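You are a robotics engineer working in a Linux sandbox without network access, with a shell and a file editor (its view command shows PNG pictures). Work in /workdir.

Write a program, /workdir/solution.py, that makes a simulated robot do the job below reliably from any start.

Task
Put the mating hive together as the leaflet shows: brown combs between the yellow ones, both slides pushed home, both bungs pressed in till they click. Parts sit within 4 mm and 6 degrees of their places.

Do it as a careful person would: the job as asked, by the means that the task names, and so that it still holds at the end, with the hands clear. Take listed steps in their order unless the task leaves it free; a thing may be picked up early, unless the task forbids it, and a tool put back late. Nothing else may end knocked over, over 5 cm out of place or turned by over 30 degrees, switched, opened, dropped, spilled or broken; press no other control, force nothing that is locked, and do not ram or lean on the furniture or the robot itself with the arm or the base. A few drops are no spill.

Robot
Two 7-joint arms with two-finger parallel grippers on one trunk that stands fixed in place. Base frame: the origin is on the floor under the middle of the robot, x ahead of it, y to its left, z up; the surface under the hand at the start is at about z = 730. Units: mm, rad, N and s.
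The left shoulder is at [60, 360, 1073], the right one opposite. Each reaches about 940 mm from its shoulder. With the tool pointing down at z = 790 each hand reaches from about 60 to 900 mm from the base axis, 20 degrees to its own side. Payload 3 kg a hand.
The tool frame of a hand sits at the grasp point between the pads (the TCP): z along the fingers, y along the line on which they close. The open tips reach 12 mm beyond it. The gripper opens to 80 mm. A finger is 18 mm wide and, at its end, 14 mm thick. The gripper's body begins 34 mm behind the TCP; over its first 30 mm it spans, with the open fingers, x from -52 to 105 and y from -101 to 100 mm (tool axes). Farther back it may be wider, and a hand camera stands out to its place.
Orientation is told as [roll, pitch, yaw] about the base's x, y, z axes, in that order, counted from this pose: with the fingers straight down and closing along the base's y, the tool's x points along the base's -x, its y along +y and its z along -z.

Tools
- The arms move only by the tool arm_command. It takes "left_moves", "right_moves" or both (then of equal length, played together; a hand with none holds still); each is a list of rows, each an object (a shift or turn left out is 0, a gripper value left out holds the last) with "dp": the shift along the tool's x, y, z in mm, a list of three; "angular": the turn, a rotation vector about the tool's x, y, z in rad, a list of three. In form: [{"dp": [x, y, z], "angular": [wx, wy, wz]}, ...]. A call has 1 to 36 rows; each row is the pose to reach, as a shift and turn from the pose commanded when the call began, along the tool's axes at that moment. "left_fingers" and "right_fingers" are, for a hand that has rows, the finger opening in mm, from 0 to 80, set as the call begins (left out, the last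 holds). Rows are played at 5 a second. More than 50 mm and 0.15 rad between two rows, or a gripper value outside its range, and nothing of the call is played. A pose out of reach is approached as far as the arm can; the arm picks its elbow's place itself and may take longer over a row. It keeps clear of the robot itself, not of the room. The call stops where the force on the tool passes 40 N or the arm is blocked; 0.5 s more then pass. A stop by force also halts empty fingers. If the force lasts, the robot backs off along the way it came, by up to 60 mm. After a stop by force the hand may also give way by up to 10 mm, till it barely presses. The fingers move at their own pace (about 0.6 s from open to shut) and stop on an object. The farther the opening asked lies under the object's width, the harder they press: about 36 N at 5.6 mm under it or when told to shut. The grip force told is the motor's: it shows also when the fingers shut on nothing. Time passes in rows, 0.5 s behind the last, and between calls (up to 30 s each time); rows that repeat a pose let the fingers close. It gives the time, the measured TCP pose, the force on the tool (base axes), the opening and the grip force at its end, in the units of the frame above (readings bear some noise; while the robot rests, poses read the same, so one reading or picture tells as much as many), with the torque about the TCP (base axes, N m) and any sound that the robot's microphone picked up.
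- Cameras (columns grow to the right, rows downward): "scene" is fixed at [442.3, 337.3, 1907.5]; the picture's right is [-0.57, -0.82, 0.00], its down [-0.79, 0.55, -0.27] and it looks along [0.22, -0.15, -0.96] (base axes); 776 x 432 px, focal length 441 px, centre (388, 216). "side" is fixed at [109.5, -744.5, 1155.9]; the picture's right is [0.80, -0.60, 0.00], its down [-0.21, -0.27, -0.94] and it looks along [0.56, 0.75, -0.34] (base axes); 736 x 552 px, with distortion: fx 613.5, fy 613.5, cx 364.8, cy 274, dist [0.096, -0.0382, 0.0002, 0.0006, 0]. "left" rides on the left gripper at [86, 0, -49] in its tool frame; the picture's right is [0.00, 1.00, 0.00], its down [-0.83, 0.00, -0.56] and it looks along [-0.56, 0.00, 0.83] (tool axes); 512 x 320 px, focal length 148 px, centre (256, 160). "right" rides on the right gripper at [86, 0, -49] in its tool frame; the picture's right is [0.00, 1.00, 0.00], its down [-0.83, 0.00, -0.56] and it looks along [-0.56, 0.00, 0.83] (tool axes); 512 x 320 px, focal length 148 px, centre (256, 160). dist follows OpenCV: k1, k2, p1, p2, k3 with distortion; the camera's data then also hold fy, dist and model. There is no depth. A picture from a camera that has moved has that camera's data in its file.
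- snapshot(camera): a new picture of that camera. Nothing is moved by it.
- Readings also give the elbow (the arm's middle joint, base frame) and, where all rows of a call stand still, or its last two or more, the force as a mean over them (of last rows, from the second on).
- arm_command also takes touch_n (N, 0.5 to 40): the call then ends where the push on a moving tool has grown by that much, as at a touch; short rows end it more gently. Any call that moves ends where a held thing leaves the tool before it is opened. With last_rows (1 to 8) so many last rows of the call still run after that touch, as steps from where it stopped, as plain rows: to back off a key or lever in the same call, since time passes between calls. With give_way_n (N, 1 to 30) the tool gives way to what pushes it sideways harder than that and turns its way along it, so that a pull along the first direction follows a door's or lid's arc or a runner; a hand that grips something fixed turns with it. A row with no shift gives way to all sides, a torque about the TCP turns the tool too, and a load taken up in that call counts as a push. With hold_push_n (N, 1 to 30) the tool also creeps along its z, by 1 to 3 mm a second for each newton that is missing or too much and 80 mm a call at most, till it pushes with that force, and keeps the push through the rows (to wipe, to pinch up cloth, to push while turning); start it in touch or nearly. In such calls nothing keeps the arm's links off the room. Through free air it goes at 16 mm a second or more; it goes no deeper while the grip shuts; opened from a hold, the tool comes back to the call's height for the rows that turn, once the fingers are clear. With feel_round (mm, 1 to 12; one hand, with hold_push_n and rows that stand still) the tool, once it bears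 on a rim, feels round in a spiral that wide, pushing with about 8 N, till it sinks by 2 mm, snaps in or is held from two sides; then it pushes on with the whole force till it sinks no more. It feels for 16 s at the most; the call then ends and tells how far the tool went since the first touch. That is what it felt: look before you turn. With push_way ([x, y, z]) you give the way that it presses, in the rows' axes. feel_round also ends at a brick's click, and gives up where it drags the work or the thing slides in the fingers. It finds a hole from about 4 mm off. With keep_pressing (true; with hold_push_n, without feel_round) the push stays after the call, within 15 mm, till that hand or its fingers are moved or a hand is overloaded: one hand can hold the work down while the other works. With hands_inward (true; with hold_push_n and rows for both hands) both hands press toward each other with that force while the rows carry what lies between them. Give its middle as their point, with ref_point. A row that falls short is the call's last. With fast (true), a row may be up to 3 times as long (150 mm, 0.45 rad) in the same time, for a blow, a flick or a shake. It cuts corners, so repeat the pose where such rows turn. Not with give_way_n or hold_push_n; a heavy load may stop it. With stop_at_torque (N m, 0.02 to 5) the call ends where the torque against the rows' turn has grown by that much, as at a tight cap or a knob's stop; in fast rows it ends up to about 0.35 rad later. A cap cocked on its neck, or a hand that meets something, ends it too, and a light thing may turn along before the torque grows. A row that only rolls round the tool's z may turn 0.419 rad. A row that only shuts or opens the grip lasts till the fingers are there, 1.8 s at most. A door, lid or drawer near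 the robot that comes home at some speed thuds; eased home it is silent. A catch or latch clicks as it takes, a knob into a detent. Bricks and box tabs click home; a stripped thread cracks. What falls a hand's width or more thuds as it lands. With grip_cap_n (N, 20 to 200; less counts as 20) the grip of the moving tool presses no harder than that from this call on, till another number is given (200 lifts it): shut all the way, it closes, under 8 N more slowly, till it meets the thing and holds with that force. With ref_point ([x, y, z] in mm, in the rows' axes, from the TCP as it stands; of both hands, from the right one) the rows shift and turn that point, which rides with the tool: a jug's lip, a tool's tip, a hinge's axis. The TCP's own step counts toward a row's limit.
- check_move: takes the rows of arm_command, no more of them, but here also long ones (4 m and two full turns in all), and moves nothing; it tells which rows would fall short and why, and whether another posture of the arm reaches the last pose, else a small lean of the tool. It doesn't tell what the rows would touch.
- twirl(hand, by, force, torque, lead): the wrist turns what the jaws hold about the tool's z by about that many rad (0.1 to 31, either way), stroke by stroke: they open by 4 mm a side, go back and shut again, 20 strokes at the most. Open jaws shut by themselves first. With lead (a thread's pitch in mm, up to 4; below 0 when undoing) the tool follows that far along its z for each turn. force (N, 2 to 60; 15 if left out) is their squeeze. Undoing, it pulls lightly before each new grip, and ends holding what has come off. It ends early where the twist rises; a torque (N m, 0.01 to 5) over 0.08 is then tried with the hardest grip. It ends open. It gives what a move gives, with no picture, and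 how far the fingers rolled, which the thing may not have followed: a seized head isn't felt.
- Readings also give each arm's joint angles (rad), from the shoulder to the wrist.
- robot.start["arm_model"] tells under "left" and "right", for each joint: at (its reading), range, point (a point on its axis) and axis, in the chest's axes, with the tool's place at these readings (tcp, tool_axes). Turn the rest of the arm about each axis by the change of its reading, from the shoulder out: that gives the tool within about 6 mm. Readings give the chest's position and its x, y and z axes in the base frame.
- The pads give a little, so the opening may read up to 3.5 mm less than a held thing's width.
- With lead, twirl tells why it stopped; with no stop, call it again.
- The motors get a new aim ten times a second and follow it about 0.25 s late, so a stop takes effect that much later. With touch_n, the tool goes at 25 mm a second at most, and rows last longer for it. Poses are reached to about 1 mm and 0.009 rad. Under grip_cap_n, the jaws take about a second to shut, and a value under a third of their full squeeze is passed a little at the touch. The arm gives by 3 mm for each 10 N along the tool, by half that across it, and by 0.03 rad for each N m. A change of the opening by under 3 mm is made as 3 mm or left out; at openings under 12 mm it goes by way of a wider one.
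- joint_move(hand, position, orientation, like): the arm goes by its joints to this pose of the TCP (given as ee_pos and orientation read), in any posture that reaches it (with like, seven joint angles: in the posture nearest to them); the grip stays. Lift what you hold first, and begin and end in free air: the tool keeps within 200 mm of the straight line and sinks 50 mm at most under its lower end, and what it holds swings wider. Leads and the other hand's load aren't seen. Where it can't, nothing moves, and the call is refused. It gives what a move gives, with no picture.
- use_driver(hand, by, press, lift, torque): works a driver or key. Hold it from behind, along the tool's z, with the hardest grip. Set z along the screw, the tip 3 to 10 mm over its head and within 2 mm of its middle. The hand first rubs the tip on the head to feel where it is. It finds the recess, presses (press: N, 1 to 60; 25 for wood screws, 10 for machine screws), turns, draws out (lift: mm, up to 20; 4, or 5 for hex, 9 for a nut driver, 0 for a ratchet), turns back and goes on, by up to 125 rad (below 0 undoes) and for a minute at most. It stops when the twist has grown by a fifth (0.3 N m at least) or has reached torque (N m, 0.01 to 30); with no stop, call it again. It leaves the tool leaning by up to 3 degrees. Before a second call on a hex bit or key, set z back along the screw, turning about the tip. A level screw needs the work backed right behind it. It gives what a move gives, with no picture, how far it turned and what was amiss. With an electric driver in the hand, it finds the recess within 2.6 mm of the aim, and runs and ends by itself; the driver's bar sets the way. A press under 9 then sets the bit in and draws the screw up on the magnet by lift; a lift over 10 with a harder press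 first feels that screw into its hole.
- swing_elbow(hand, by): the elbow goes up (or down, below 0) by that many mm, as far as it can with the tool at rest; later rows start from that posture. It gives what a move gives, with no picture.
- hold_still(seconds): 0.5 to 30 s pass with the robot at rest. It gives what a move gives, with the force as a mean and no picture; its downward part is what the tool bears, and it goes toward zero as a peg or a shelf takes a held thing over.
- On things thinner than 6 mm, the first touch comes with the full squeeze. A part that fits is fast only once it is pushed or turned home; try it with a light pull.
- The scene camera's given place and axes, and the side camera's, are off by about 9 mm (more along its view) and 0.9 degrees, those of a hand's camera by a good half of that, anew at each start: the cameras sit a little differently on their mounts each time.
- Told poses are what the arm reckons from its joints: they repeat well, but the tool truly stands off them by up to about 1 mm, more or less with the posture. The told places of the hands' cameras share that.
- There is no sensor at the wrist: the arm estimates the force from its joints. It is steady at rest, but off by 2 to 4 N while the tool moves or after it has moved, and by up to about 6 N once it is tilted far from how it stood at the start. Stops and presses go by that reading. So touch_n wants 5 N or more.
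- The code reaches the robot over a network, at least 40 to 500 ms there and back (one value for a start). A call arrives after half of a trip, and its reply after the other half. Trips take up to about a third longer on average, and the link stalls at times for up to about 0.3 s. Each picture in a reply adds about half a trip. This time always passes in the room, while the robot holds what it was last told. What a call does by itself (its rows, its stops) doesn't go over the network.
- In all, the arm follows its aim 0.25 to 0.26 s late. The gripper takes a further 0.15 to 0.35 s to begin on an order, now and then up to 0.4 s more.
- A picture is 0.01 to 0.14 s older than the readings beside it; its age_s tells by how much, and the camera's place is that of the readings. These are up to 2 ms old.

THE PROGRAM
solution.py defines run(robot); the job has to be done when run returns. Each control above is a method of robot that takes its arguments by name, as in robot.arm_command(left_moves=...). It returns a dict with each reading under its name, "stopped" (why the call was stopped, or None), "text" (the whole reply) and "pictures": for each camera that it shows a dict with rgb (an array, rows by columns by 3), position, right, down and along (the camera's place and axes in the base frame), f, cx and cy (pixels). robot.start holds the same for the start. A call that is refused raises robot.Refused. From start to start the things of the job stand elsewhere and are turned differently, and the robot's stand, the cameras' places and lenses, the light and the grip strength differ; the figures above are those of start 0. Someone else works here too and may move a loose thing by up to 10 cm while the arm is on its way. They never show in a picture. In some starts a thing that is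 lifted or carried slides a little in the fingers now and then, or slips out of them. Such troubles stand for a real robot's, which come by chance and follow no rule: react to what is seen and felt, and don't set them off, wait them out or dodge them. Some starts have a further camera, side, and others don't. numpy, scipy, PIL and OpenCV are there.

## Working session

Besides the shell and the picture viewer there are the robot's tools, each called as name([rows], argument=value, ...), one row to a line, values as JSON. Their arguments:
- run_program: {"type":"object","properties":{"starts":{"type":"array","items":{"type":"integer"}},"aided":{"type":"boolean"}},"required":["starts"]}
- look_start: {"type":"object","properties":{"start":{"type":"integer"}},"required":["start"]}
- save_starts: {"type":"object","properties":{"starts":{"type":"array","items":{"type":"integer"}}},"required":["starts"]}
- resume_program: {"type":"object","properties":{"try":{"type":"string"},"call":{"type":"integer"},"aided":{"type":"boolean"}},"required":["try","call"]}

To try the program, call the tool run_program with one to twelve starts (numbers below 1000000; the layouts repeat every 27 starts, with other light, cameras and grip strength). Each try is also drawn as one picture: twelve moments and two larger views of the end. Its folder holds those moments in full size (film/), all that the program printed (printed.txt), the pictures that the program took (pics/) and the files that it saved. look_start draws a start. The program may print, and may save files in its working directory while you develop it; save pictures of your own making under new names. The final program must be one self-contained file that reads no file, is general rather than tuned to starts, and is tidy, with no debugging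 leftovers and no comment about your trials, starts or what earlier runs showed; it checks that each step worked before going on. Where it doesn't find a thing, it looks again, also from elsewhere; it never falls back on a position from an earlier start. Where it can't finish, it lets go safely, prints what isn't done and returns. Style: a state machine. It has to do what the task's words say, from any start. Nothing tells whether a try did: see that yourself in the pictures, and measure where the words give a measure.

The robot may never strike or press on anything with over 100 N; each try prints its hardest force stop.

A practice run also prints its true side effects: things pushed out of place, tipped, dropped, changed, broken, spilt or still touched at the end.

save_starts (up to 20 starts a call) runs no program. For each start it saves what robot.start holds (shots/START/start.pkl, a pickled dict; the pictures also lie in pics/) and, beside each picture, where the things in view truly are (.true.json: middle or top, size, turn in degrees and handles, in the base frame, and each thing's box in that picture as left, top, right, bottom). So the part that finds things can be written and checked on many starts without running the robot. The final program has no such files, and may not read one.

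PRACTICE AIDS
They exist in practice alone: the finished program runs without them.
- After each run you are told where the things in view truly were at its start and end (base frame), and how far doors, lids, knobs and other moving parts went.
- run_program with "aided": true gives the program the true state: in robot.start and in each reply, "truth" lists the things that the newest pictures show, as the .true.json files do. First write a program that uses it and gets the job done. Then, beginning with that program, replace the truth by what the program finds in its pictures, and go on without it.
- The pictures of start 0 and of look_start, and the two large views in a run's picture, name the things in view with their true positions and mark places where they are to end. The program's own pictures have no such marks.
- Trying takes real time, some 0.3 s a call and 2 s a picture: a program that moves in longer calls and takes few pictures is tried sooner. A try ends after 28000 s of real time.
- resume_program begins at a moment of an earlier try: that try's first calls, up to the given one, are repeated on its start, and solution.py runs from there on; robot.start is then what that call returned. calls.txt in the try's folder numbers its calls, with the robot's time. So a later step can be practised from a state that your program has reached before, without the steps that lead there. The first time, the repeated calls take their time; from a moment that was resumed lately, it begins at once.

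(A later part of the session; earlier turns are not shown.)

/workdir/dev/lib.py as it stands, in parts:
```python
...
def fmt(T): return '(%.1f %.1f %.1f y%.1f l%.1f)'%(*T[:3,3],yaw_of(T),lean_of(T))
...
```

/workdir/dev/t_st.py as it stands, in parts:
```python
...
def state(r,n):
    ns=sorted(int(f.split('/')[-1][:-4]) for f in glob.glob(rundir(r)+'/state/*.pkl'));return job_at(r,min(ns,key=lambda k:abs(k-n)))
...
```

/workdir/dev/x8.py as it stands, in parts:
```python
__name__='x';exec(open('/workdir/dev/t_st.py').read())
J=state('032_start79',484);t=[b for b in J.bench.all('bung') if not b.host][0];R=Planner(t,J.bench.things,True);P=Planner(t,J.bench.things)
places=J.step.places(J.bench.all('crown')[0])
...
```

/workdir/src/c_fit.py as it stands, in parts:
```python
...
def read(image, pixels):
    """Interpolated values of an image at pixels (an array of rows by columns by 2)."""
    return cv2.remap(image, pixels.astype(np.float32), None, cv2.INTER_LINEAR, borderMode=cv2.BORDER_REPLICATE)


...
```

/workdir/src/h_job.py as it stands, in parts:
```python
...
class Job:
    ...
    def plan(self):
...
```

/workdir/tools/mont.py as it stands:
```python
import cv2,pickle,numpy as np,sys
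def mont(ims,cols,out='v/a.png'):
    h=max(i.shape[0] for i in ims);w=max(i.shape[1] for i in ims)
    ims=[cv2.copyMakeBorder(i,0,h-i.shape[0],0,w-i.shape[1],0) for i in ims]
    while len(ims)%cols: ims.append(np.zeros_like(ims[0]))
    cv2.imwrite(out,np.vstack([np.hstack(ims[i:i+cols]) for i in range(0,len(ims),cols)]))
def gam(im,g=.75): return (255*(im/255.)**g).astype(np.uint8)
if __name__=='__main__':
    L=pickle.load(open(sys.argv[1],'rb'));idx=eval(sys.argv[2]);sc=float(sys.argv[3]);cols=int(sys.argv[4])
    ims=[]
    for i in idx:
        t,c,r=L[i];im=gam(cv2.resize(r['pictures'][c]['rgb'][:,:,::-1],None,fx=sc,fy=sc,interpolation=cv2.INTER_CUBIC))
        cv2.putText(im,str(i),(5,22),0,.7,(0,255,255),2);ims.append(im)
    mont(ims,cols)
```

```bash
cd /workdir && cat src/h_job.py
```

```text
# ---------------------------------------------------------- the state machine

# Poses of the left hand (x, y, z, yaw, tilt), mirrored for the right one: two rounds of the bench, and out of the way.
TOURS = ([(600, 300, 1080, 0, -15), (690, 170, 1060, -35, -5), (790, 300, 1050, 0, 3), (700, 400, 1050, -90, -15),
          (690, 500, 1060, 30, -8)],
         [(640, 110, 1040, 0, -12), (770, 130, 1050, -40, 12), (700, 280, 1040, 40, -10), (780, 430, 1050, 10, 5),
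          (620, 450, 1040, -30, -18)])
PARKING = (490, 400, 1060, -50, 15)
PATIENCE = 8  # Setbacks in one step.
MOST_MOVES = 20  # Plans for one step.
TIME_LIMIT = 2400
NUDGES = np.array([(0, 0), (0, 0), (1, 0), (-1, 0), (0, 1), (0, -1), (1.5, 1.5), (-1.5, 1.5), (-1.5, -1.5), (1.5, -1.5)])
PLAY = {"floor": 2.0, "feeder": 1.5, "roof": 1.6}


def vantage(hand, x, y, z, yaw, tilt):
    return tool_pose(x, y * SIDE[hand], z, yaw * SIDE[hand], tilt)


class State(Enum):
    SURVEY = auto()
    CHOOSE = auto()
    PLAN = auto()
    APPROACH = auto()
    GRIP = auto()
    DRAG = auto()
    PULL = auto()
    CARRY = auto()
    INSERT = auto()
    RELEASE = auto()
    PUSH = auto()
    CHECK = auto()
    REVIEW = auto()
    RECOVER = auto()
    SEARCH = auto()
    FINISH = auto()
    END = auto()


class Job:
    """Each state is a method of the same name that gives the next state."""

    def __init__(self, robot):
        self.arms, self.bench, self.steps = Arms(robot), Bench(), leaflet()
        self.step, self.move, self.origin, self.lost, self.likely = self.steps[0], None, None, None, []
        self.reviews, self.tours = ["crown", "roof", None], 0

    def run(self, state=State.SURVEY):
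        while state is not State.END:
            try:
                state = getattr(self, state.name.lower())()
            except (Trouble, Lost, self.arms.robot.Refused) as setback:
                print(f"{self.step.name}: {setback}")
                self.step.setbacks += 1
                self.lost = getattr(setback, "thing", None)
                hopeless = self.step.setbacks > PATIENCE + 3 * bool(self.bench.held)
                state = State.END if state is State.FINISH else State.FINISH if hopeless else State.RECOVER

    # Helpers

    def go(self, hand, end, opening, **options):
        """Takes a hand, with what it holds, to a pose by a clear route."""
        arms = self.arms
        load = self.bench.held if self.bench.held and self.bench.held.hand == hand else None
        if max(apart(arms.tool(hand), end)) < 1.5 and (load or abs(arms.opening(hand) - opening) < 3):
            return
        path = route(hand, arms.tool(hand), end, max(opening, arms.opening(hand)), self.bench.standing, load)
        if path is None:
            raise Trouble("no clear route")
        arms.travel(hand, *path, fingers=None if load else opening, **options)

    def park(self, hand):
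        self.go(hand, vantage(hand, *PARKING), 80)
        if self.arms.wound_up(hand):
            self.arms.unwind(hand)

    def reach(self, hand, end, opening):
        """Takes an empty hand to its next work, with the other one out of the way."""
        self.park(OTHER[hand])
        for _ in range(3):
            if self.arms.wound_up(hand):
                self.park(hand)
            self.go(hand, end, opening)
            if not self.arms.wound_up(hand):
                break

    def rise(self, hand, height=HOVER):
        tool = self.arms.tool(hand)
        self.arms.travel(hand, above(tool, 2), above(tool, 25), within_reach(hand, above(tool, height)), pace=15)

    def look(self):
        return [self.arms.snapshot(hand) for hand in HANDS]

    def tour(self):
        """Views of the whole bench from the free hands, from other places than the last time."""
        views, held = [], self.bench.held
        hands = without(HANDS, held and held.hand)
        for hand in hands:
            self.park(hand)
        if held:
            self.withdraw()
            self.go(held.hand, shift(z=40) @ vantage(held.hand, *PARKING), 0, pace=25, spin=5)
        for hand in hands:
            for spot in TOURS[self.tours % 2]:
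                self.go(hand, vantage(hand, *spot), 80)
                views.append(self.arms.snapshot(hand))
            self.park(hand)
        self.tours += 1
        return views

    def circle(self, spot, height):
        """Views of one spot from all round it, from that height over it or as low as there is room."""
        hand, views = "left" if spot[1] > 0 else "right", []
        for twist_angle in (70, -10, -90, -170):
            turned = Posture(hand, tool_pose(max(spot[0], 560), *spot[1:])).twisted(twist_angle)
            ends = (within_reach(hand, turned @ shift(z / 3, 0, -z)) for z in range(int(height), 400, 15))
            for end in itertools.islice((end for end in ends if hand_clear(hand, end, 80, self.bench.standing, 20)), 1):
                self.reach(hand, end, 80)
            views.append(self.arms.snapshot(hand))
        return views

    def hunt(self, thing, views, radius):
        """Searches these views for a part that may have fallen over, and looks from close by if they leave a doubt."""
        bench, last = self.bench, thing.pose
        if bench.find_fallen(thing, views, radius, self.likely) and thing.kind != "bung":
            return True
        if bench.find_fallen(thing, self.circle(thing.middle, 30 + 1.2 * thing.shape.radius), 50, self.likely):
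            return True
        bench.hand_over(thing, last)
        return False

    def holding(self, offset):
        """The tool pose that has the held thing at that offset from its place."""
        return self.move.place.at(offset) @ inverse(self.move.thing.pose)

    def watch(self, margin=0.22):
        """Measures the thing in hand and its host in the same pictures; gives how far out of its place it is."""
        thing, hand, _, place, _ = self.move
        views = self.look()
        self.bench.measure_held(thing, views, margin)
        if place.host:
            self.bench.measure(place.host, views, (5, 3, 2))
        return place.miss(self.arms.tool(hand) @ thing.pose)[0]

    def align(self, offset):
        for _ in range(3):
            self.arms.travel(self.move.hand, self.holding(offset), pace=5, touch_n=9)
            self.watch()
            if max(apart(self.arms.aims[self.move.hand], self.holding(offset))) < 0.8:
                break

    def thread(self, first, last, aside):
        """Takes the thing in hand past a catch, trying a little to each side if it snags."""
        thing, hand, _, place, _ = self.move
        level = thing.kind == "floor"  # Its thin edge is stroked down over the slot till it finds it.
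        across, stroke = (np.array([UP, 0 * UP]), 2.5 * UP) if level else (np.eye(3)[:2], 0 * UP)
        marks = ((first + 4, 1), (0.8 * first + 0.2 * last, 1), (0.2 * first + 0.8 * last, -1), (last, 0))
        for nudge in NUDGES[:4 if level else None] @ across * PLAY.get(thing.kind, 1.0):
            offsets = [place.outward * out + stroke * share + aside + nudge for out, share in marks]
            self.align(offsets[0])
            touched = self.arms.move(hand, *map(self.holding, offsets), pace=1.5, touch_n=8)
            if touched:
                self.check_grip()
                self.arms.travel(hand, shift(*place.host.pose[:3, :3] @ place.outward * 3) @ self.arms.tool(hand), pace=2)
            if self.watch(0.1 if touched else 0.22) < last + 2.5 and not touched:
                return
        raise Trouble("it doesn't go in")

    def check_grip(self):
        if self.arms.opening(self.move.hand) < self.move.grip.width / 2:
            raise Trouble("the fingers are empty")

    def withdraw(self):
        """Eases the thing in hand out of where it is."""
        thing, hand = self.move[:2]
        tool, way = self.arms.tool(hand), 22 * UP
        if thing.kind == "floor":
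            slot = self.steps[0].places(self.bench.all("body")[0])[0]
            out, aside = slot.miss(tool @ thing.pose)
            if -5 < out < 134 and np.linalg.norm(aside) < 7:
                way = slot.host.pose[:3, :3] @ slot.outward * (136 - out)
        self.arms.travel(hand, shift(*way) @ tool, pace=5)

    def let_go(self, thing, opening, host=None):
        hand = thing.hand
        self.bench.hand_over(thing, self.arms.tool(hand) @ thing.pose, host=host)
        self.arms.fingers(hand, opening)

    def next_step(self):
        return next((step for step in self.steps if not step.done), None)

    # States

    def survey(self):
        wanted, views = Counter(step.kind for step in self.steps) + Counter(["body"]), []
        for _ in range(3):
            views += self.tour()
            self.bench.things = identify(views[-20:])
            missing = wanted - Counter(thing.kind for thing in self.bench.things)
            if not missing:
                return State.CHOOSE
        print("Not found:", ", ".join(missing))
        return State.FINISH

    def choose(self):
        step = self.next_step()
        if self.reviews and self.reviews[0] == (step and step.kind):
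            return State.REVIEW
        self.step = step or self.step
        return State.PLAN if step else State.FINISH

    def plan(self):
        step, things = self.step, self.bench.things
        step.plans += 1
        if step.setbacks > PATIENCE or step.plans > MOST_MOVES or self.arms.reply["clock"] > TIME_LIMIT:
            return State.FINISH
        parts = [step.thing] if step.thing else without(self.bench.all(step.kind), *(other.thing for other in self.steps))
        body, places = self.bench.all("body")[0], step.places(self.bench.all(step.host)[0])
        planners = [Planner(part, things) for part in sorted(parts, key=lambda part: (bool(part.host), part.rests))]
        ideas = [lambda: step.entered() and step.pushes < 3 and planners[0].push(step.place()),
                 lambda: step.kind == "grid" and Stands(body, things).better(step, parts[0], 1.5),
                 *(partial(planner.direct if planner.thing.host else planner.find, places) for planner in planners),
                 lambda: step.entered() and planners[0].push(step.place()),
                 lambda: planners[0].thing.host and planners[0].find(places),
                 lambda: (step.entered() or not step.thing) and Stands(body, things).better(step, planners[0].thing),
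                 lambda: planners[0].make_room(places)]
        self.move = next(filter(None, (idea() for idea in ideas)), None)
        if self.move is None and max(step.misses()) < 7:
            print(f"{step.name}: it may be a little off its place, but can't be reached to mend that")
            step.accept()
            return State.CHOOSE
        if self.move is None:
            step.setbacks += 2
            raise Trouble("no way to do it")
        return {Transfer: State.APPROACH, Pull: State.PULL, Push: State.PUSH}[type(self.move)]

    def approach(self):
        thing, hand, grip, _, _ = self.move
        planned = thing.pose
        self.reach(hand, above(planned @ grip.pose, HOVER), grip.opening)
        self.bench.locate(thing, self.look())
        return State.PLAN if max(apart(planned, thing.pose)) > 5 else State.GRIP

    def grip(self):
        thing, hand, grip, place, track = self.move
        arms = self.arms
        arms.travel(hand, above(thing.pose @ grip.pose, 28), pace=15)
        self.bench.locate(thing, [arms.snapshot(hand)], (4, 2))
        tool = thing.pose @ grip.pose
        arms.move(hand, above(tool, 28), above(tool, 2), tool, pace=3, touch_n=9)
        if max(apart(arms.tool(hand), tool)) > 2.5 or abs(arms.fingers(hand, 0) - grip.width) > 4:
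            thing.failed_grips.append((hand, grip))
            raise Trouble("the fingers didn't get hold of the part")
        if track:
            return State.DRAG
        self.origin = place if thing.host and thing.host.kind in ("body", "crown") else present_place(thing)
        self.bench.hand_over(thing, gripped(inverse(arms.tool(hand)) @ thing.pose, grip), hand)
        return State.CARRY

    def drag(self):
        thing, hand, grip, _, track = self.move
        # Scraping over the bench would shake the floor slide out, so once that is in the body is lifted a little.
        lift, tools = shift(z=12 if self.steps[0].thing else 2), [pose @ grip.pose for pose in track]
        try:
            self.arms.travel(hand, lift @ self.arms.tool(hand), *(lift @ tool for tool in tools), pace=10, spin=2.5)
            self.arms.travel(hand, tools[-1], pace=3)
        finally:
            reached = self.arms.tool(hand) @ inverse(grip.pose)
            self.bench.relocate(thing, on_table(*reached[:2, 3], yaw_of(reached)))
        self.arms.fingers(hand, grip.opening)
        self.rise(hand)
        self.bench.measure(thing, self.look(), (10, 6, 3, 2))
        return State.PLAN

    def pull(self):
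        thing, hand, press, way = self.move
        planned = thing.pose
        self.reach(hand, above(press, HOVER), 0)
        self.bench.measure(thing, self.look())
        if max(apart(planned, thing.pose)) > 5:
            return State.PLAN
        press = thing.pose @ inverse(planned) @ press
        self.arms.travel(hand, press, pace=12)
        if not self.arms.move(hand, shift(z=-12) @ press, pace=1.2, touch_n=7):
            raise Lost(thing)
        start = self.arms.tool(hand)
        self.arms.move(hand, shift(*way) @ start, pace=6, hold_push_n=12, push_way=(start[:3, :3].T @ -UP).tolist())
        along = apply(inverse(thing.pose), press[:3, 3])[0]
        before = thing.pose
        for _ in range(8):
            thing.pose = towed(thing.pose, along, (self.arms.tool(hand) - start)[:3, 3] / 8)
        self.rise(hand)
        self.bench.measure(thing, self.look(), (12, 6, 3, 2), [between(before, thing.pose, share) for share in (0, 0.5)])
        return State.PLAN

    def carry(self):
        thing, hand, grip, place, _ = self.move
        self.withdraw()
        self.go(hand, self.holding(place.way[0]), grip.width, pace=25, spin=5)
        return State.INSERT

    def insert(self):
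        thing, hand, grip, place, _ = self.move
        arms, end = self.arms, place.way[-1] @ place.outward
        out = self.watch(margin=0)
        if place.catches:
            before = place.outward * (place.catches[0][0] + 4)
            arms.travel(hand, *map(self.holding, [*place.way[:-1][:2], before]), pace=5, touch_n=9)
        for first, out in place.catches:
            # The roof has to pass the crown board, which may lie a little off the body, before it meets the body.
            crown = thing.kind == "roof" and first > 15 and next(step for step in self.steps if step.kind == "crown")
            self.thread(first, out, crown.place().miss(crown.thing.pose)[1] if crown else 0)
        if out > end + 9:
            arms.travel(hand, self.holding(place.outward * (end + 6)), pace=5, touch_n=10)
        firm = thing.kind == "gate" and bool(place.host)
        arms.move(hand, self.holding(place.outward * (end or (-8 if firm else -1.5))), pace=1.2, touch_n=16 if firm else 7)
        self.check_grip()
        return State.RELEASE

    def release(self):
        thing, hand, grip, place, _ = self.move
        self.let_go(thing, letting_go(thing, grip, place), place.host)
        if not place.host:
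            thing.pose, thing.rests = place.settled, place is not self.origin or stands_on_bench(place.pose)
        elif place.host.kind == self.step.host:
            self.step.thing, self.step.pushes = thing, 0
        self.rise(hand, 45)
        return State.PLAN if self.step.entered() else State.CHECK

    def push(self):
        thing, hand, poke = self.move
        step, arms, place = self.step, self.arms, self.step.place()

        def tool(out):
            return place.host.pose @ shift(*place.outward * out) @ poke

        self.reach(hand, above(tool(max(step.misses()[0], 0) + 9), 45), 0)
        self.bench.locate(thing, self.look(), place=place)
        if step.seated():
            step.accept()
            return State.CHOOSE
        if not step.entered():
            raise Trouble("it isn't in its way in")
        start, clicks = tool(max(step.misses()[0], 0) + 9), arms.clicks
        step.pushes += 1
        arms.travel(hand, above(start, 45), above(start, 2), start, pace=5, touch_n=9)
        if thing.kind == "floor":
            arms.move(hand, tool(-3), pace=2, touch_n=12)
        else:
            for depth, pace in ((5, 2), (10, 2), (15, 2), (20, 2), (30, 1 + step.pushes * 2)):
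                if arms.move(hand, tool(-depth), pace=pace) or arms.clicks > clicks:
                    break
            step.clicked |= arms.clicks > clicks
        arms.travel(hand, tool(9), above(tool(9), 45), pace=8, fingers=None)
        thing.pose = place.host.pose @ place.pose
        return State.CHECK

    def check(self):
        thing, step = self.move.thing, self.step
        if not (thing.host and thing.host.kind == step.host):
            self.bench.locate(thing, self.look(), (8, 5, 3, 2))
            return State.PLAN
        views = self.look()
        self.bench.locate(thing, views, place=step.place())
        if not step.seated():
            self.rise(self.move.hand, 50)
            self.bench.locate(thing, views + self.look(), place=step.place())
        if not step.seated():
            raise Trouble("it isn't home")
        step.accept()
        return State.CHOOSE

    def review(self):
        """Looks over all that is done before it is covered, and at the end."""
        body = self.bench.all("body")[0]
        covered = {"crown": (), "roof": ("grid", "feeder", "comb", "foundation"),
                   None: ("grid", "feeder", "comb", "foundation", "crown", "bung")}[self.reviews.pop(0)]
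        x, y, _ = apply(body.pose, [0, -25 - 20 * len(covered) / 4, 0])
        hand = "left" if y > 20 else "right"
        self.reach(hand, within_reach(hand, tool_pose(x, y, TABLE + 235, yaw_of(body.pose) + 90, 5)), 80)
        views = self.look()
        for step in self.steps:
            if step.done and step.kind not in covered:
                self.bench.locate(step.thing, views, place=step.place())
                if step.seated(0.7):
                    step.accept()
                else:
                    step.done, step.pushes = False, 0
        return State.CHOOSE

    def recover(self):
        arms, held = self.arms, self.bench.held
        self.likely = []
        if held and arms.fingers(held.hand, 0) < self.move.grip.width / 2:
            self.let_go(held, 30)
            self.lost, self.likely = held, [self.origin, self.move.place]
        elif held and not self.lost and (self.step.setbacks % 2 == 0 or self.step.setbacks > PATIENCE):
            held.failed_grips.append((held.hand, self.move.grip))
            self.move = self.move._replace(place=self.origin)
        for hand in without(HANDS, self.bench.held and self.bench.held.hand):
            if arms.tool(hand)[2, 3] < TABLE + 230:
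                if isinstance(self.move, Transfer) and 2 < arms.opening(hand) < self.move.grip.opening - 3:
                    arms.fingers(hand, min(arms.opening(hand) + 8, self.move.grip.opening))
                self.rise(hand)
        for hand in filter(arms.wound_up, HANDS):
            if self.bench.held and held.hand == hand and held.kind == "floor":
                self.withdraw()
            arms.move(hand, shift(z=max(TABLE + 300 - arms.tool(hand)[2, 3], 1)) @ arms.tool(hand), pace=15)
            if arms.tool(hand)[2, 3] > TABLE + 200:
                arms.unwind(hand)
        if self.bench.held:
            return State.SEARCH if self.lost else State.CARRY
        return State.SEARCH if self.lost or self.step.setbacks % 2 == 0 else State.CHOOSE

    def search(self):
        """Looks for a lost thing from here, then from all round it; failing that, looks at everything again."""
        lost, bench, dropped = self.lost, self.bench, bool(self.likely)
        may_lie = lost and lost.kind in PARTS and not bench.held
        found = lost and not dropped and bench.find_again(lost, self.look(), 170, 0.5)
        if may_lie and not found:
            found = self.hunt(lost, self.circle(np.r_[lost.middle[:2], TABLE], 200 + lost.shape.radius), 200)
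        if not found:
            views = self.tour()
            for thing in [thing for thing in bench.standing if not thing.host and thing is not lost]:
                try:
                    bench.measure(thing, nearest_views(views, thing, 5))
                except Lost:
                    bench.find_again(thing, views, 170, 0.4)
            if lost and not (self.hunt(lost, views, 450) if may_lie else bench.find_again(lost, views, 450, 0.4)):
                raise Lost(lost)
        if dropped:
            self.step.claim(lost, bench.all(self.step.host)[0])
        for step in self.steps:
            step.done = step.done and step.seated(0.7)
        return State.CARRY if bench.held else State.CHOOSE

    def finish(self):
        for step in self.steps:
            if not step.done:
                print("Not done:", step.name)
        held = self.bench.held
        if held:
            hand, tool = held.hand, self.arms.tool(held.hand)
            lowest = apply(tool @ held.pose, held.shape.corners)[:, 2].min()
            self.arms.move(hand, shift(z=TABLE - lowest) @ tool, pace=4, touch_n=7)
            self.let_go(held, self.move.grip.opening)
            self.rise(hand)
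        for hand in HANDS:
            self.park(hand)
        return State.END
```

```bash
cd /workdir && cat src/g_bench.py; cat dev/dbg2.py; cat dev/t_st.py; cat dev/tp dev/tr
```

```text
# ----------------------------------------------------------------- the bench

# How a part may have slid or swung between the pads, in the tool's frame.
SLIPS = ([shift(x, 0, z) for x, z in ((-4, 0), (4, 0), (-9, 0), (9, 0), (0, 5), (0, 10))]
         + [shift(z=z) @ turn("y", angle) for angle in (-16, -7, 7, 16) for z in (0, 5)])


class Lost(Exception):
    """A thing isn't where it was thought to be."""

    def __init__(self, thing):
        super().__init__(f"the {thing.kind} isn't where it was")
        self.thing = thing


def jolts(pose):
    """Shifts by which a thing at that pose may have been knocked aside."""
    ways = [apply(turn("z", yaw_of(pose) + angle), [1, 0, 0]) for angle in (0, 90, 180, 270)]
    return [shift(*way * distance) for way in ways for distance in (8, 16)]


def in_fingers(thing):
    """The prior for a held thing: it can slide and turn only in the plane of the pads."""
    return stiffness(thing.pose, (3, 0.8, 3), (1, 3, 0.8))


def untouched(thing):
    """The prior for a thing that has hardly moved, so that a poor view can't undo a good one."""
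    return stiffness(thing.pose, (0.4, 0.4, 0.05), (0.03, 0.03, 0.2))


def gripped(pose, grip):
    """The pose in the tool's frame that a thing at that pose takes when the jaws shut on it."""
    slack = untwist(pose @ grip.pose) * [1, 0, 1, 0, 1, 0]
    return twist(slack) @ inverse(grip.pose)


class Bench:
    """What is known of the things on the bench."""

    def __init__(self):
        self.things = []

    def all(self, kind):
        return [thing for thing in self.things if thing.kind == kind]

    @property
    def standing(self):
        return [thing for thing in self.things if not thing.hand]

    @property
    def held(self):
        return next((thing for thing in self.things if thing.hand and not thing.host), None)

    def relocate(self, thing, pose):
        """Puts a thing at that pose; what it carries goes along."""
        moved = pose @ inverse(thing.pose)
        for member in family(thing, self.things):
            member.pose = moved @ member.pose

    def hand_over(self, thing, pose, hand=None, host=None):
        """Notes that a thing, with what it carries, is now at that pose in a hand, or on a host or the bench."""
        self.relocate(thing, pose)
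        thing.host, thing.rests = host, False
        for member in family(thing, self.things):
            member.hand = hand

    def _fit(self, thing, views, spans, starts, prior, favour=0.0):
        """Takes the best of the fits from these starting poses; the first one is favoured by that much."""
        results = []
        for start in starts:
            self.relocate(thing, start)
            fit({thing: prior(thing)}, views, self.things, spans)
            results.append((thing.match + thing.weakest + favour * (not results), thing.match, thing.weakest, thing.pose))
            thing.pose = start
        _, thing.match, thing.weakest, pose = max(results, key=lambda result: result[0])
        self.relocate(thing, pose)

    def measure(self, thing, views, spans=(6, 3, 2), guesses=(), favour=0.0):
        """Corrects the pose of a standing thing from these views; raises Lost if they don't show it."""
        before = thing.pose
        if thing.rests and lean_of(before) < 5:
            before = on_table(*before[:2, 3], yaw_of(before))
        self._fit(thing, views, spans, [before, *guesses], loose, favour)
        if thing.weakest < 0.5 and not thing.host:
            self._fit(thing, views, spans, [thing.pose] + [nudge @ thing.pose for nudge in jolts(thing.pose)], loose)
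        plausible = thing.match > 0.45 and (thing.seen > 200 or max(apart(before, thing.pose)) < 2.5)
        least = (0.27 if thing.host else 0.33 if plausible else 0.39) - 0.07 * thing.false_alarms
        if thing.weakest < least or thing.match < 0.25 < thing.seen / 40:
            self.relocate(thing, before)
            raise Lost(thing)
        moved = np.linalg.norm(thing.middle - apply(before, thing.shape.middle))
        if thing.grain > 3.2 and moved < 3 * thing.grain and not thing.host:
            self.relocate(thing, before)  # From afar, so small a change can't be told from the camera's own error.
        elif thing.rests:
            self._has_stayed(thing, views, before, untouched, 0.1)

    def _has_stayed(self, thing, views, before, prior, margin):
        """Gives up a new fit for one close to the pose before, unless the new one is by that margin better."""
        pose, match, weakest = thing.pose, thing.match, thing.weakest
        self._fit(thing, views, (2,), [before], prior)
        if (match - thing.match) / 2 + weakest - thing.weakest < margin:
            return True
        self.relocate(thing, pose)
        thing.match, thing.weakest = match, weakest
        return False

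    def measure_held(self, thing, views, margin):
        """Corrects the pose of a thing between the fingers, if another one fits by that margin better."""
        before = thing.pose
        self._fit(thing, views, (5, 3, 2), [before], in_fingers)
        if thing.match < 0.6 or thing.weakest < 0.42:
            first, score = thing.pose, thing.match + thing.weakest
            self._fit(thing, views, (4, 2), [slip @ before for slip in SLIPS], in_fingers)
            if thing.match + thing.weakest < score + 0.1:
                self._fit(thing, views, (2,), [first], in_fingers)
        if margin and self._has_stayed(thing, views, before, lambda _: stiffness(before, 0.5, 0.5), margin):
            self.relocate(thing, before)

    def locate(self, thing, views, spans=(6, 3, 2), place=None):
        """Measures a thing after what it stands on, trying it also all along the last of its way into that place."""
        if thing.host:
            self.locate(thing.host, views, spans)
        guesses = [place.at(place.outward * out) for out in (0, 5, 10, 15)] if place else []
        if place and thing.kind in FRAMES:  # One that is in line with its notches has dropped into them.
            thing.pose, guesses[0] = guesses[0], thing.pose
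        if thing.kind == "gate" and not (thing.host or thing.rests):  # From afar, its tab may have been overlooked.
            guesses = [thing.pose @ about([0, 0, 37], turn(axis, 180)) for axis in "xyz"]
        # A small part's height shows poorly from above, so it takes a clearly better fit to overrule the expected one.
        favour = 0.25 * bool(place and thing.kind not in ("floor", "crown"))
        self.measure(thing, views, (3, 2) if thing.host else spans, guesses, favour)

    def _upright(self, thing, finder, radius, places):
        """The best candidate for a lost thing: in one of these places, or standing within that radius of where it was."""
        likely = [Thing(thing.kind, thing.pose, thing.rests, thing.host)] + [
            Thing(thing.kind, place.at(), not place.host and stands_on_bench(place.pose), place.host) for place in places]
        found = finder.best(likely, (5, 3, 2))
        if found and found.weakest > 0.5:
            return found
        return max(found, finder.find(thing.kind, np.r_[thing.middle[:2], radius]), key=credit)

    def _adopt(self, thing, found):
        flips = FLIPS if thing.kind in ("rack", "block", "crown") else FLIPS[:1]
        thing.false_alarms = thing.false_alarms + 1 if np.linalg.norm(found.middle - thing.middle) < 4 else 0
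        self.relocate(thing, min((found.pose @ flip for flip in flips), key=lambda pose: apart(pose, thing.pose)[1]))
        thing.rests, thing.host, thing.match, thing.weakest = found.rests, found.host, found.match, found.weakest

    def find_again(self, thing, views, radius, least, places=()):
        """Searches these views for a thing that may have been moved; gives whether it is found."""
        found = self._upright(thing, Finder(views, without(self.standing, *family(thing, self.things))), radius, places)
        if found and found.weakest >= least:
            self._adopt(thing, found)
        return bool(found and found.weakest >= least)

    def find_fallen(self, thing, views, radius, places):
        """Puts a part that may have fallen over where it most likely lies; gives whether that is certain."""
        finder = Finder(views, without(self.standing, *family(thing, self.things)))
        upright = self._upright(thing, finder, radius, places)
        seeds = [place.at() for place in places] + ([upright.pose] if upright else [])
        found = Hunt(thing.kind, views, finder.known).find(thing.pose, radius, seeds)
        certain = found.match + found.weakest > 1.12 and found.paint > (0.3 if thing.kind == "bung" else 0.6)
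        if upright and upright.match + upright.weakest > found.match + found.weakest - 0.1:
            if np.linalg.norm(upright.middle - found.middle) < 15 or not certain and upright.host and thing.kind != "bung":
                found, certain = upright, certain or upright.weakest > 0.5
        self._adopt(thing, found)
        return certain

# ---- development harness
import re,sys,pickle,time,json,os,traceback
KIND={'hive body':'body','floor slide':'floor','entrance slide':'gate','queen grid':'grid','syrup feeder':'feeder','foundation frame':'foundation','comb frame':'comb','crown board':'crown','hive roof':'roof','cork bung':'bung','slotted block':'block','frame rack':'rack'}
class D: n=0;log=[];truth=[];job=None;clock=0;base=0;last={}
def fmt(T): return '(%.1f %.1f %.1f y%.1f l%.1f)'%(*T[:3,3],yaw_of(T),lean_of(T))
def freeze(things): return [(t.kind,t.pose,t.rests,things.index(t.host) if t.host in things else None,t.hand) for t in things]
def thaw(L):
    th=[Thing(k,p,r) for k,p,r,_,_ in L]
    for t,e in zip(th,L): t.host=None if e[3] is None else th[e[3]];t.hand=e[4]
    return th
class Spy:
    def __init__(s,robot): s.r=robot;s.start=robot.start;s.Refused=robot.Refused
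    def __getattr__(s,name):
        def call(**k):
            if D.n>CFG.get('calls',1300) or D.clock>CFG.get("clock",2800) or time.process_time()>2000: raise SystemError('WATCHDOG')
            D.n+=1;r=getattr(s.r,name)(**k);D.clock=r.get('clock',D.clock)
            L=r.get('truth');L=L['things'] if isinstance(L,dict) else L
            if name=='snapshot' and L:
                if D.last.get('n')!=D.n-1:D.truth=[]
                D.truth+=[t for t in L if t not in D.truth];D.last['n']=D.n
            if name=='arm_command':
                h='left' if 'left_moves' in k else 'right'
                ex=[l[:170] for l in r['text'].splitlines() if not l.startswith(('stops so far','left_','right_','clock','chest','left j','right j')) and l.strip()];ex=[re.sub('the force on the tool changed by as much.*','TOUCH',l) for l in ex]
                o={a:b for a,b in k.items() if 'moves' not in a and a!='push_way'}
                print('     #%d %.0fs %s %dr %s %s F%s op%.1f'%(D.n,D.clock,h[0],len(k[h+'_moves']),o or '',r[h+'_ee_pos'],r[h+'_wrist_force'],r[h+'_opening']),ex or '','q%.1f,%.1f'%tuple(r[h+'_joint angles'][0:3:2]) if abs(r[h+'_joint angles'][2])>1 else '')
            elif name!='snapshot':print('     #%d NOTE'%D.n,name,r[k['hand']+'_joint angles'],r['stopped'])
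            return r
        return call
_snap=Arms.snapshot
def snapshot(self,camera):
    v=_snap(self,camera)
    e=dict(camera=camera,told=v.told,f=v.f,centre=v.centre,tools=v.tools,openings=v.openings,rgb=v.raw,mounts=dict(v.mounts),clock=D.clock,call=D.n,truth=list(D.truth),things=freeze(D.job.bench.things))
    os.makedirs('views',exist_ok=True);pickle.dump(e,open('views/%d.pkl'%D.n,'wb'));v.n=D.n
    return v
Arms.snapshot=snapshot
_vi=View.__init__
def vi(self,camera,picture,*a):
    _vi(self,camera,picture,*a);self.raw=picture['rgb']
View.__init__=vi
def versus(t,pose):
    m=apply(pose,t.shape.middle);c=[u for u in D.truth if KIND.get(u['name'])==t.kind]
    if not c:return ''
    u=min(c,key=lambda u:np.linalg.norm(m-u['centre']))
    return 'err%s yaw%d/%d tilt%d'%((m-u['centre']).round(1),yaw_of(pose),u['yaw'],u['tilt'])
def spy_measure(name):
    f=getattr(Bench,name)
    def measure(self,t,views,*a,**k):
        b=t.pose
        try: return f(self,t,views,*a,**k)
        finally:
            d=apply(t.pose,t.shape.middle)-apply(b,t.shape.middle)
            print('   see v%s %s%s m%.2f w%.2f n%d g%.1f d%s %.1fdeg %s'%([v.n for v in views][-2:],t.kind,'(held)'*bool(t.hand),t.match,t.weakest,t.seen,t.grain,d.round(1),apart(b,t.pose)[1],versus(t,views[0].place(t))))
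    setattr(Bench,name,measure)
spy_measure('measure');spy_measure('measure_held')
_ff=Bench.find_fallen
def find_fallen(self,t,views,*a):
    r=_ff(self,t,views,*a);print('   fallen v%s'%[v.n for v in views],t.kind,fmt(t.pose),'m%.2f w%.2f p%.2f'%(t.match,t.weakest,D.p),versus(t,t.pose),r);return r
Bench.find_fallen=find_fallen
_hf=Hunt.find
def hf(self,*a):
    r=_hf(self,*a);D.p=r.paint;return r
Hunt.find=hf
def wrap_state(st):
    f=getattr(Job,st.name.lower())
    def g(self):
        D.tr=getattr(D,'tr',0)+1
        if D.tr>900 or self.step.setbacks>CFG.get('sb',4): raise SystemError('WATCHDOG')
        print('%s [%s] #%d %.0fs cpu%.0f'%(st.name,self.step.name,D.n,D.clock,time.process_time()))
        if st is State.PLAN or st is State.CHOOSE:
            th=self.bench.things;os.makedirs('state',exist_ok=True)
            pickle.dump(dict(things=freeze(th),steps=[(th.index(s.thing) if s.thing in th else None,s.done) for s in self.steps],clicked=[s.clicked for s in self.steps],reviews=list(self.reviews),mounts=dict(self.arms.mounts)),open('state/%d.pkl'%D.n,'wb'))
            if st is State.PLAN and CFG.get('stop')==self.step.name and self.next_step() is self.step:return State.END
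        if st is State.RECOVER:
            self.arms.snapshot('scene');D.truth=D.truth[:];print('   TRUE',[(KIND.get(u['name']),u['centre'],u['yaw'],u['tilt']) for u in D.truth if KIND.get(u['name'],'') in(self.step.kind,self.lost and self.lost.kind)])
        r=f(self)
        if st is State.PLAN and isinstance(self.move,Transfer):
            m=self.move;print('   plan',m.thing.kind,m.hand,fmt(m.thing.pose),'->',fmt(m.place.at()),'grip',m.grip.pose[:3,3].round(),'tilt %.0f'%(180-lean_of(m.place.at()@m.grip.pose)))
        if st is State.SEARCH and self.lost:print('   found',self.lost.kind,fmt(self.lost.pose),'m%.2f w%.2f'%(self.lost.match,self.lost.weakest),versus(self.lost,self.lost.pose))
        if st is State.SURVEY:
            for t in self.bench.things:print('   ',t.kind,fmt(t.pose),'m%.2f w%.2f p%.2f'%(t.match,t.weakest,t.paint),versus(t,t.pose))
        return r
    setattr(Job,st.name.lower(),g)
for _s in State:
    if _s is not State.END:wrap_state(_s)
_sd=Step.seated
def seated(self,*a):
    r=_sd(self,*a);print('   miss %s out %.1f aside %.1f deg %.1f'%(self.kind,*self.misses()),r);return r
Step.seated=seated
def run(robot):
    sys.stdout=open('log.txt','w',buffering=1);np.set_printoptions(suppress=True,linewidth=200)
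    job=D.job=Job(Spy(robot));state=State.SURVEY
    if CFG.get('resume') and robot.start['clock']>1:
        d,n=CFG['resume'];D.n=n;S=pickle.load(open('/workdir/%s/state/%d.pkl'%(d,n),'rb'))
        th=job.bench.things=thaw(S['things']);job.arms.mounts.update(S['mounts']);state=State.CHOOSE
        for s,(i,done),c in zip(job.steps,S['steps'],S.get('clicked',[True]*13)):s.thing=None if i is None else th[i];s.done=done;s.clicked=c and s.thing is not None
        job.reviews=S.get('reviews',job.reviews)
    try: job.run(state)
    except Exception: print(traceback.format_exc())
# why no plan at a saved state: python dev/t_st.py RUN N
exec(open('/workdir/dev/lib.py').read())
np.set_printoptions(precision=0,suppress=True,linewidth=200)
src=open('/workdir/dev/t_none.py').read();exec(src[src.index('def why('):src.index("if __name__")])
def state(r,n):
    ns=sorted(int(f.split('/')[-1][:-4]) for f in glob.glob(rundir(r)+'/state/*.pkl'));return job_at(r,min(ns,key=lambda k:abs(k-n)))
if __name__=='__main__':
    J=state(sys.argv[1],int(sys.argv[2]));things=J.bench.things;step=J.step
    t=step.thing or sorted(without(J.bench.all(step.kind),*(s.thing for s in J.steps)),key=lambda p:(bool(p.host),p.rests))[0]
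    places=step.places(J.bench.all(step.host)[0]);P=Planner(t,things);R=Planner(t,things,True)
    print('==',t.kind,fmt(t.pose),t.middle,'x-axis',t.pose[:3,0].round(2)*10,'y',t.pose[:3,1]*10,'z',t.pose[:3,2]*10,t.rests)
    print([(u.kind,u.middle[:2]) for u in things if np.linalg.norm(u.middle-t.middle)<260 and u is not t])
    for p in (P,R):print('  takes',Counter(why_shaft(h,t.pose@g.pose,g.opening,things) for c,h,g in p.takes(t.pose)))
    B=list(R.beginnings());print('  begin',[(h[0],g.width,int(180-lean_of(t.pose@g.pose)),int(180-lean_of(g.pose))) for c,h,g in B])
    rests=list(itertools.islice(P.rests(places),36))
    print('  rests',len(rests),Counter(why_shaft(h,pl.at()@g.pose,g.opening,R.others+R.copies(pl.at())) for pl in rests for c,h,g in R.puts(pl,B)))
    E=list(R.endings(rests[:12]));print('   endings',[(h[0],g.width,int(180-lean_of(g.pose))) for c,h,g in E])
    mid=list(itertools.islice(R.rests(rests),60));print('   mid',len(mid),Counter(why_shaft(h,pl.at()@g.pose,g.opening,R.others+R.copies(pl.at())) for pl in mid for c,h,g in R.puts(pl,B)))
#!/bin/bash
export OMP_NUM_THREADS=1 OPENBLAS_NUM_THREADS=1; cd /workdir; L=${1:-"list(range(27))"}
python dev/t_plan.py "$L[::2]" > /tmp/a & python dev/t_plan.py "$L[1::2]" > /tmp/b; wait; cat /tmp/a /tmp/b | sort -n
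#!/bin/bash
cd /workdir; export OMP_NUM_THREADS=1; (python dev/t_resc.py 0 $1 >/tmp/h0 2>&1 & python dev/t_resc.py 1 $1 >/tmp/h1 2>&1; wait); sort -k2,2 -k1,1 /tmp/h0 /tmp/h1
```

```bash
cd /workdir && export OMP_NUM_THREADS=1 && cat > /tmp/a.py <<'E'
exec(open('/workdir/dev/t_st.py').read().split("if __name__=='__main__'")[0])
import time
for r,n in (('032_start79',484),('030_start16',214),('030_start19',185),('031_start20',291)):
    J=state(r,n);t0=time.time()
    s=J.plan.__func__(J) if False else None
    try: st=J.plan();m=J.move;print(r,st,type(m).__name__,m.thing.kind,m.hand,fmt(m.thing.pose),time.time()-t0)
    except Exception as e: print(r,repr(e),time.time()-t0)
E
python /tmp/a.py; cat dev/lib.py | head -60
```

```text
032_start79 Trouble('no way to do it') 86.29083347320557
030_start16 Trouble('no way to do it') 63.14170265197754
030_start19 Trouble('no way to do it') 16.512221097946167
031_start20 Trouble('no way to do it') 2.472585916519165
import sys,pickle,time,glob,json,os
sys.path.insert(0,'/workdir/tools')
for _f in sorted(glob.glob('/workdir/src/[a-y]*.py')): exec(compile(open(_f).read(),_f,'exec'))
from mont import mont,gam
def fmt(T): return '(%.1f %.1f %.1f y%.1f l%.1f)'%(*T[:3,3],yaw_of(T),lean_of(T))
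KIND={'hive body':'body','floor slide':'floor','entrance slide':'gate','queen grid':'grid','syrup feeder':'feeder','foundation frame':'foundation','comb frame':'comb','crown board':'crown','hive roof':'roof','cork bung':'bung','slotted block':'block','frame rack':'rack'}
def from_truth(L):
    out=[]
    for t in L:
        if t['name'] not in KIND: continue
        k=KIND[t['name']];R=turn('z',t['yaw'])@turn('y',-t['tilt'] if k=='gate' and t['tilt']<5 else t['tilt'] if k=='grid' else 0)
        if k=='gate' and t['tilt']>5: R=turn('z',t['yaw'])@turn('y',t['tilt']*(1 if t['tilt']>80 else -1))
        out.append(Thing(k,shift(*t['centre'])@R@shift(*-SHAPES[k].middle)))
    return out
def truth(s):
    T={}
    for f in sorted(glob.glob(f'/workdir/shots/{s%27}/pics/*.true.json')):
        for t in json.load(open(f))['things']: T[(t['name'],tuple(t['centre']))]=t
    return from_truth(T.values())
def load_views(path,keep_mounts=False):
    L=pickle.load(open(path,'rb'));m={c:np.eye(4) for c in HANDS+('scene',)};V=[]
    for e in L:
        T=e['told'];v=View(e['camera'],dict(rgb=e['rgb'],position=T[:3,3],right=T[:3,0],down=T[:3,1],along=T[:3,2],f=e['f'],cx=e['centre'][0]+.5,cy=e['centre'][1]+.5),e['mounts'] if keep_mounts else m,e['tools'],e['openings']);v.e=e;V.append(v)
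    return V
def start_views(s):
    st=pickle.load(open(f'/workdir/shots/{s}/start.pkl','rb'))
    class R: start=st
    a=Arms(R)
    return [View(c,st['pictures'][c],a.mounts,{h:a.tool(h) for h in HANDS},{h:80 for h in HANDS}) for c in('left','right','scene')]
def overlay(view,groups,sc=3,crop=None):
    im=gam(cv2.resize(np.clip(view.rgb,0,255).astype('u1')[:,:,::-1],None,fx=sc,fy=sc,interpolation=cv2.INTER_CUBIC))
    allp=[]
    for g in groups:
        if g.view is not view: continue
        px=view.project(apply(view.place(g.thing),g.points))[0];w=g.pull(.8)[1]/g.trust;allp.append(px)
        for p,a in zip(px,w): cv2.circle(im,tuple(np.round(((p+.5)*sc-.5)*16).astype(int)),12,(0,255,0) if a>.4 else (255,0,255),-1,cv2.LINE_AA,4)
    if crop and allp:
        p=np.vstack(allp);a=np.maximum(p.min(0)-crop,0)*sc;b=(p.max(0)+crop)*sc;im=im[int(a[1]):int(b[1]),int(a[0]):int(b[0])]
    return im
def draw(view,things,sc=2,crop=None):
    G=[Edges(view,t,things,2) for t in things];return overlay(view,[g for g in G if len(g.index)],sc,crop)
def thaw(L):
    th=[Thing(k,p,r) for k,p,r,_,_ in L]
    for t,e in zip(th,L): t.host=None if e[3] is None else th[e[3]];t.hand=e[4]
    return th
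def rundir(r): return glob.glob('/workdir/runs/%s*'%r)[0] if not os.path.isdir('/workdir/runs/'+r) else '/workdir/runs/'+r
def lv(r,n):
    e=pickle.load(open(rundir(r)+'/views/%d.pkl'%n,'rb'));T=e['told']
    v=View(e['camera'],dict(rgb=e['rgb'],position=T[:3,3],right=T[:3,0],down=T[:3,1],along=T[:3,2],f=e['f'],cx=e['centre'][0]+.5,cy=e['centre'][1]+.5),e['mounts'],e['tools'],e['openings']);v.e=e;v.things=thaw(e['things']);v.n=n;return v
def job_at(r,n):
    S=pickle.load(open(rundir(r)+'/state/%d.pkl'%n,'rb'));J=Job.__new__(Job);J.bench=Bench();th=J.bench.things=thaw(S['things']);J.steps=leaflet()
    for s,(i,done),c in zip(J.steps,S['steps'],S['clicked']):s.thing=None if i is None else th[i];s.done=done;s.clicked=c
    class A: reply=dict(clock=0)
    J.arms=A;J.step=J.next_step();return J
```

```bash
cd /workdir && time dev/tp | cut -c1-220
```

```text
0 flR22~1.0 Pl28 gaL15 B[gr]l(760,10,-80) roR-20 3s/1
1 B[fl]l(834,19,-115) B[fl]l(810,20,-95) flR22~0.7 Pr28 gaL25 B[gr]l(770,10,-80) roR10~1.0 6s/1
2 B[fl]l(870,-10,180) B[fl]r(830,-10,-95) relay[fl]l(601,0) flR22~1.1 Pr28 B[ga]r(820,0,-90) gaL5 B[gr]r(730,-10,-90) pull30@0(-60,0) roR10 40s/16
3 B[fl]l(891,44,180) B[fl]l(899,18,-140) B[fl]r(830,-10,-90) flL22~0.9 Pl16 flipr gaL55~0.7 B[gr]r(730,-10,-90) pull20@0(-19,0) roR-30 9s/1
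4 flR22~0.7 Pr28 gaL5~1.2 B[gr]l(730,30,-95) crL-10~0.6 roR10~0.7 3s/1
5 B[fl]r(860,-100,-65) B[fl]r(820,-80,-90) Pl28 gaL35~0.7 B[gr]r(750,-90,-100) crL-10~0.6 roR-20~0.6 6s/1
6 flR22~0.9 Pr28 gaL25~0.9 B[gr]r(740,10,-100) roR10~0.7 3s/1
7 B[fl]l(890,30,180) B[fl]l(810,20,-100) flR22~0.5 Pr28 B[ga]l(810,30,-90) gaL15 B[gr]l(770,10,-80) pull30@0(-66,-45) roR-30 8s/2
8 relay[fl]l(601,0) flR22~1.1 Pr28 B[ga]r(820,-20,-90) gaL35 B[gr]r(740,-30,-95) roR-10~0.9 5s/1
9 Pl28 flipr gaL45 B[gr]r(730,-70,-90) pull20@0(-79,7) roR0 6s/1
10 B[fl]l(860,26,-120) B[fl]r(820,30,-100) flR22~0.6 Pr28 B[ga]l(830,-10,-85) gaL25 B[gr]r(790,0,-85) coL10~0.5 roR-30~0.7 11s/3
11 B[fl]l(840,30,-105) flR22~0.5 Pr28 B[ga]r(840,-10,-90) gaL45~0.9 B[gr]l(730,20,-90) roR-30~1.3 10s/4
12 flL22~0.6 Pl28 B[ga]r(850,-80,-80) relay[ga]r(551,0) flipl gaL45 B[gr]r(710,-50,-85) roR-20 47s/38
13 Pr28 flipr gaL35~0.9 B[gr]l(730,70,-90) pull20@0(-66,-45) roR10 6s/1
14 Pr28 B[ga]l(820,60,-90) relay[ga]l(609,33) flipl gaL55 B[gr]l(730,10,-90) pull20@-70(-33,-94) roR-30 51s/41
15 flL22~0.9 Pl16 B[ga]r(850,-50,-85) flipr gaL55~0.7 B[gr]r(750,-60,-85) roR-10 47s/42
16 flR22~1.3 Pr16 gaL15 B[gr]l(740,0,-95) pull20@0(-39,0) roR-10~1.1 4s/1
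17 B[fl]l(890,10,175) B[fl]l(889,10,-135) B[fl]r(820,0,-90) flL22~1.3 Pl16 B[ga]r(810,20,-95) relay[ga]r(623,19) flipl gaL55~0.9 B[gr]l(750,-30,-95) pull10@-69(-39,-2) roR-30 65s/52
18 flR22~1.1 Pr16 relay[ga]l(608,32) gaL35 B[gr]l(730,-10,-90) pull38@0(-79,0) roR10 4s/1
19 flL22~1.0 Pl16 flipr gaL35 B[gr]r(730,10,-90) pull10@-70(-39,-4) roR-30 5s/1
20 flL22~2.0 Pl28 flipr gaL45 B[gr]l(730,-10,-90) pull30@-69(-79,6) roR-30~0.6 5s/1
21 flR22~0.8 Pl28 B[ga]l(840,-10,-85) gaL-70~0.9 B[gr]l(730,-30,-90) pull30@0(-29,-52) roR-20~1.1 8s/4
22 flR22~1.3 Pl28 relay[ga]r(609,33) flipl gaL55 B[gr]l(730,-10,-90) pull20@0(-19,0) roR-30~0.5 9s/4
23 flR22~0.7 Pr28 relay[ga]l(608,32) gaL35 B[gr]l(730,70,-90) pull38@-69(-99,0) roR-30 4s/1
24 flR22~0.8 Pr28 B[ga]l(830,-10,-85) gaL25 B[gr]r(730,-20,-90) roR-30~0.7 6s/3
25 flR22~1.1 Pl28 gaL25 B[gr]l(730,-10,-90) pull30@0(-79,2) roR10 4s/1
26 B[fl]r(850,-20,-90) flL22~0.7 Pl16 B[ga]r(840,-20,-80) gaL15 B[gr]l(780,-30,-105) buR15~0.9 pull20@70(-104,-58) roR10 11s/6
real	3m30.196s
user	6m34.162s
sys	0m3.081s
```

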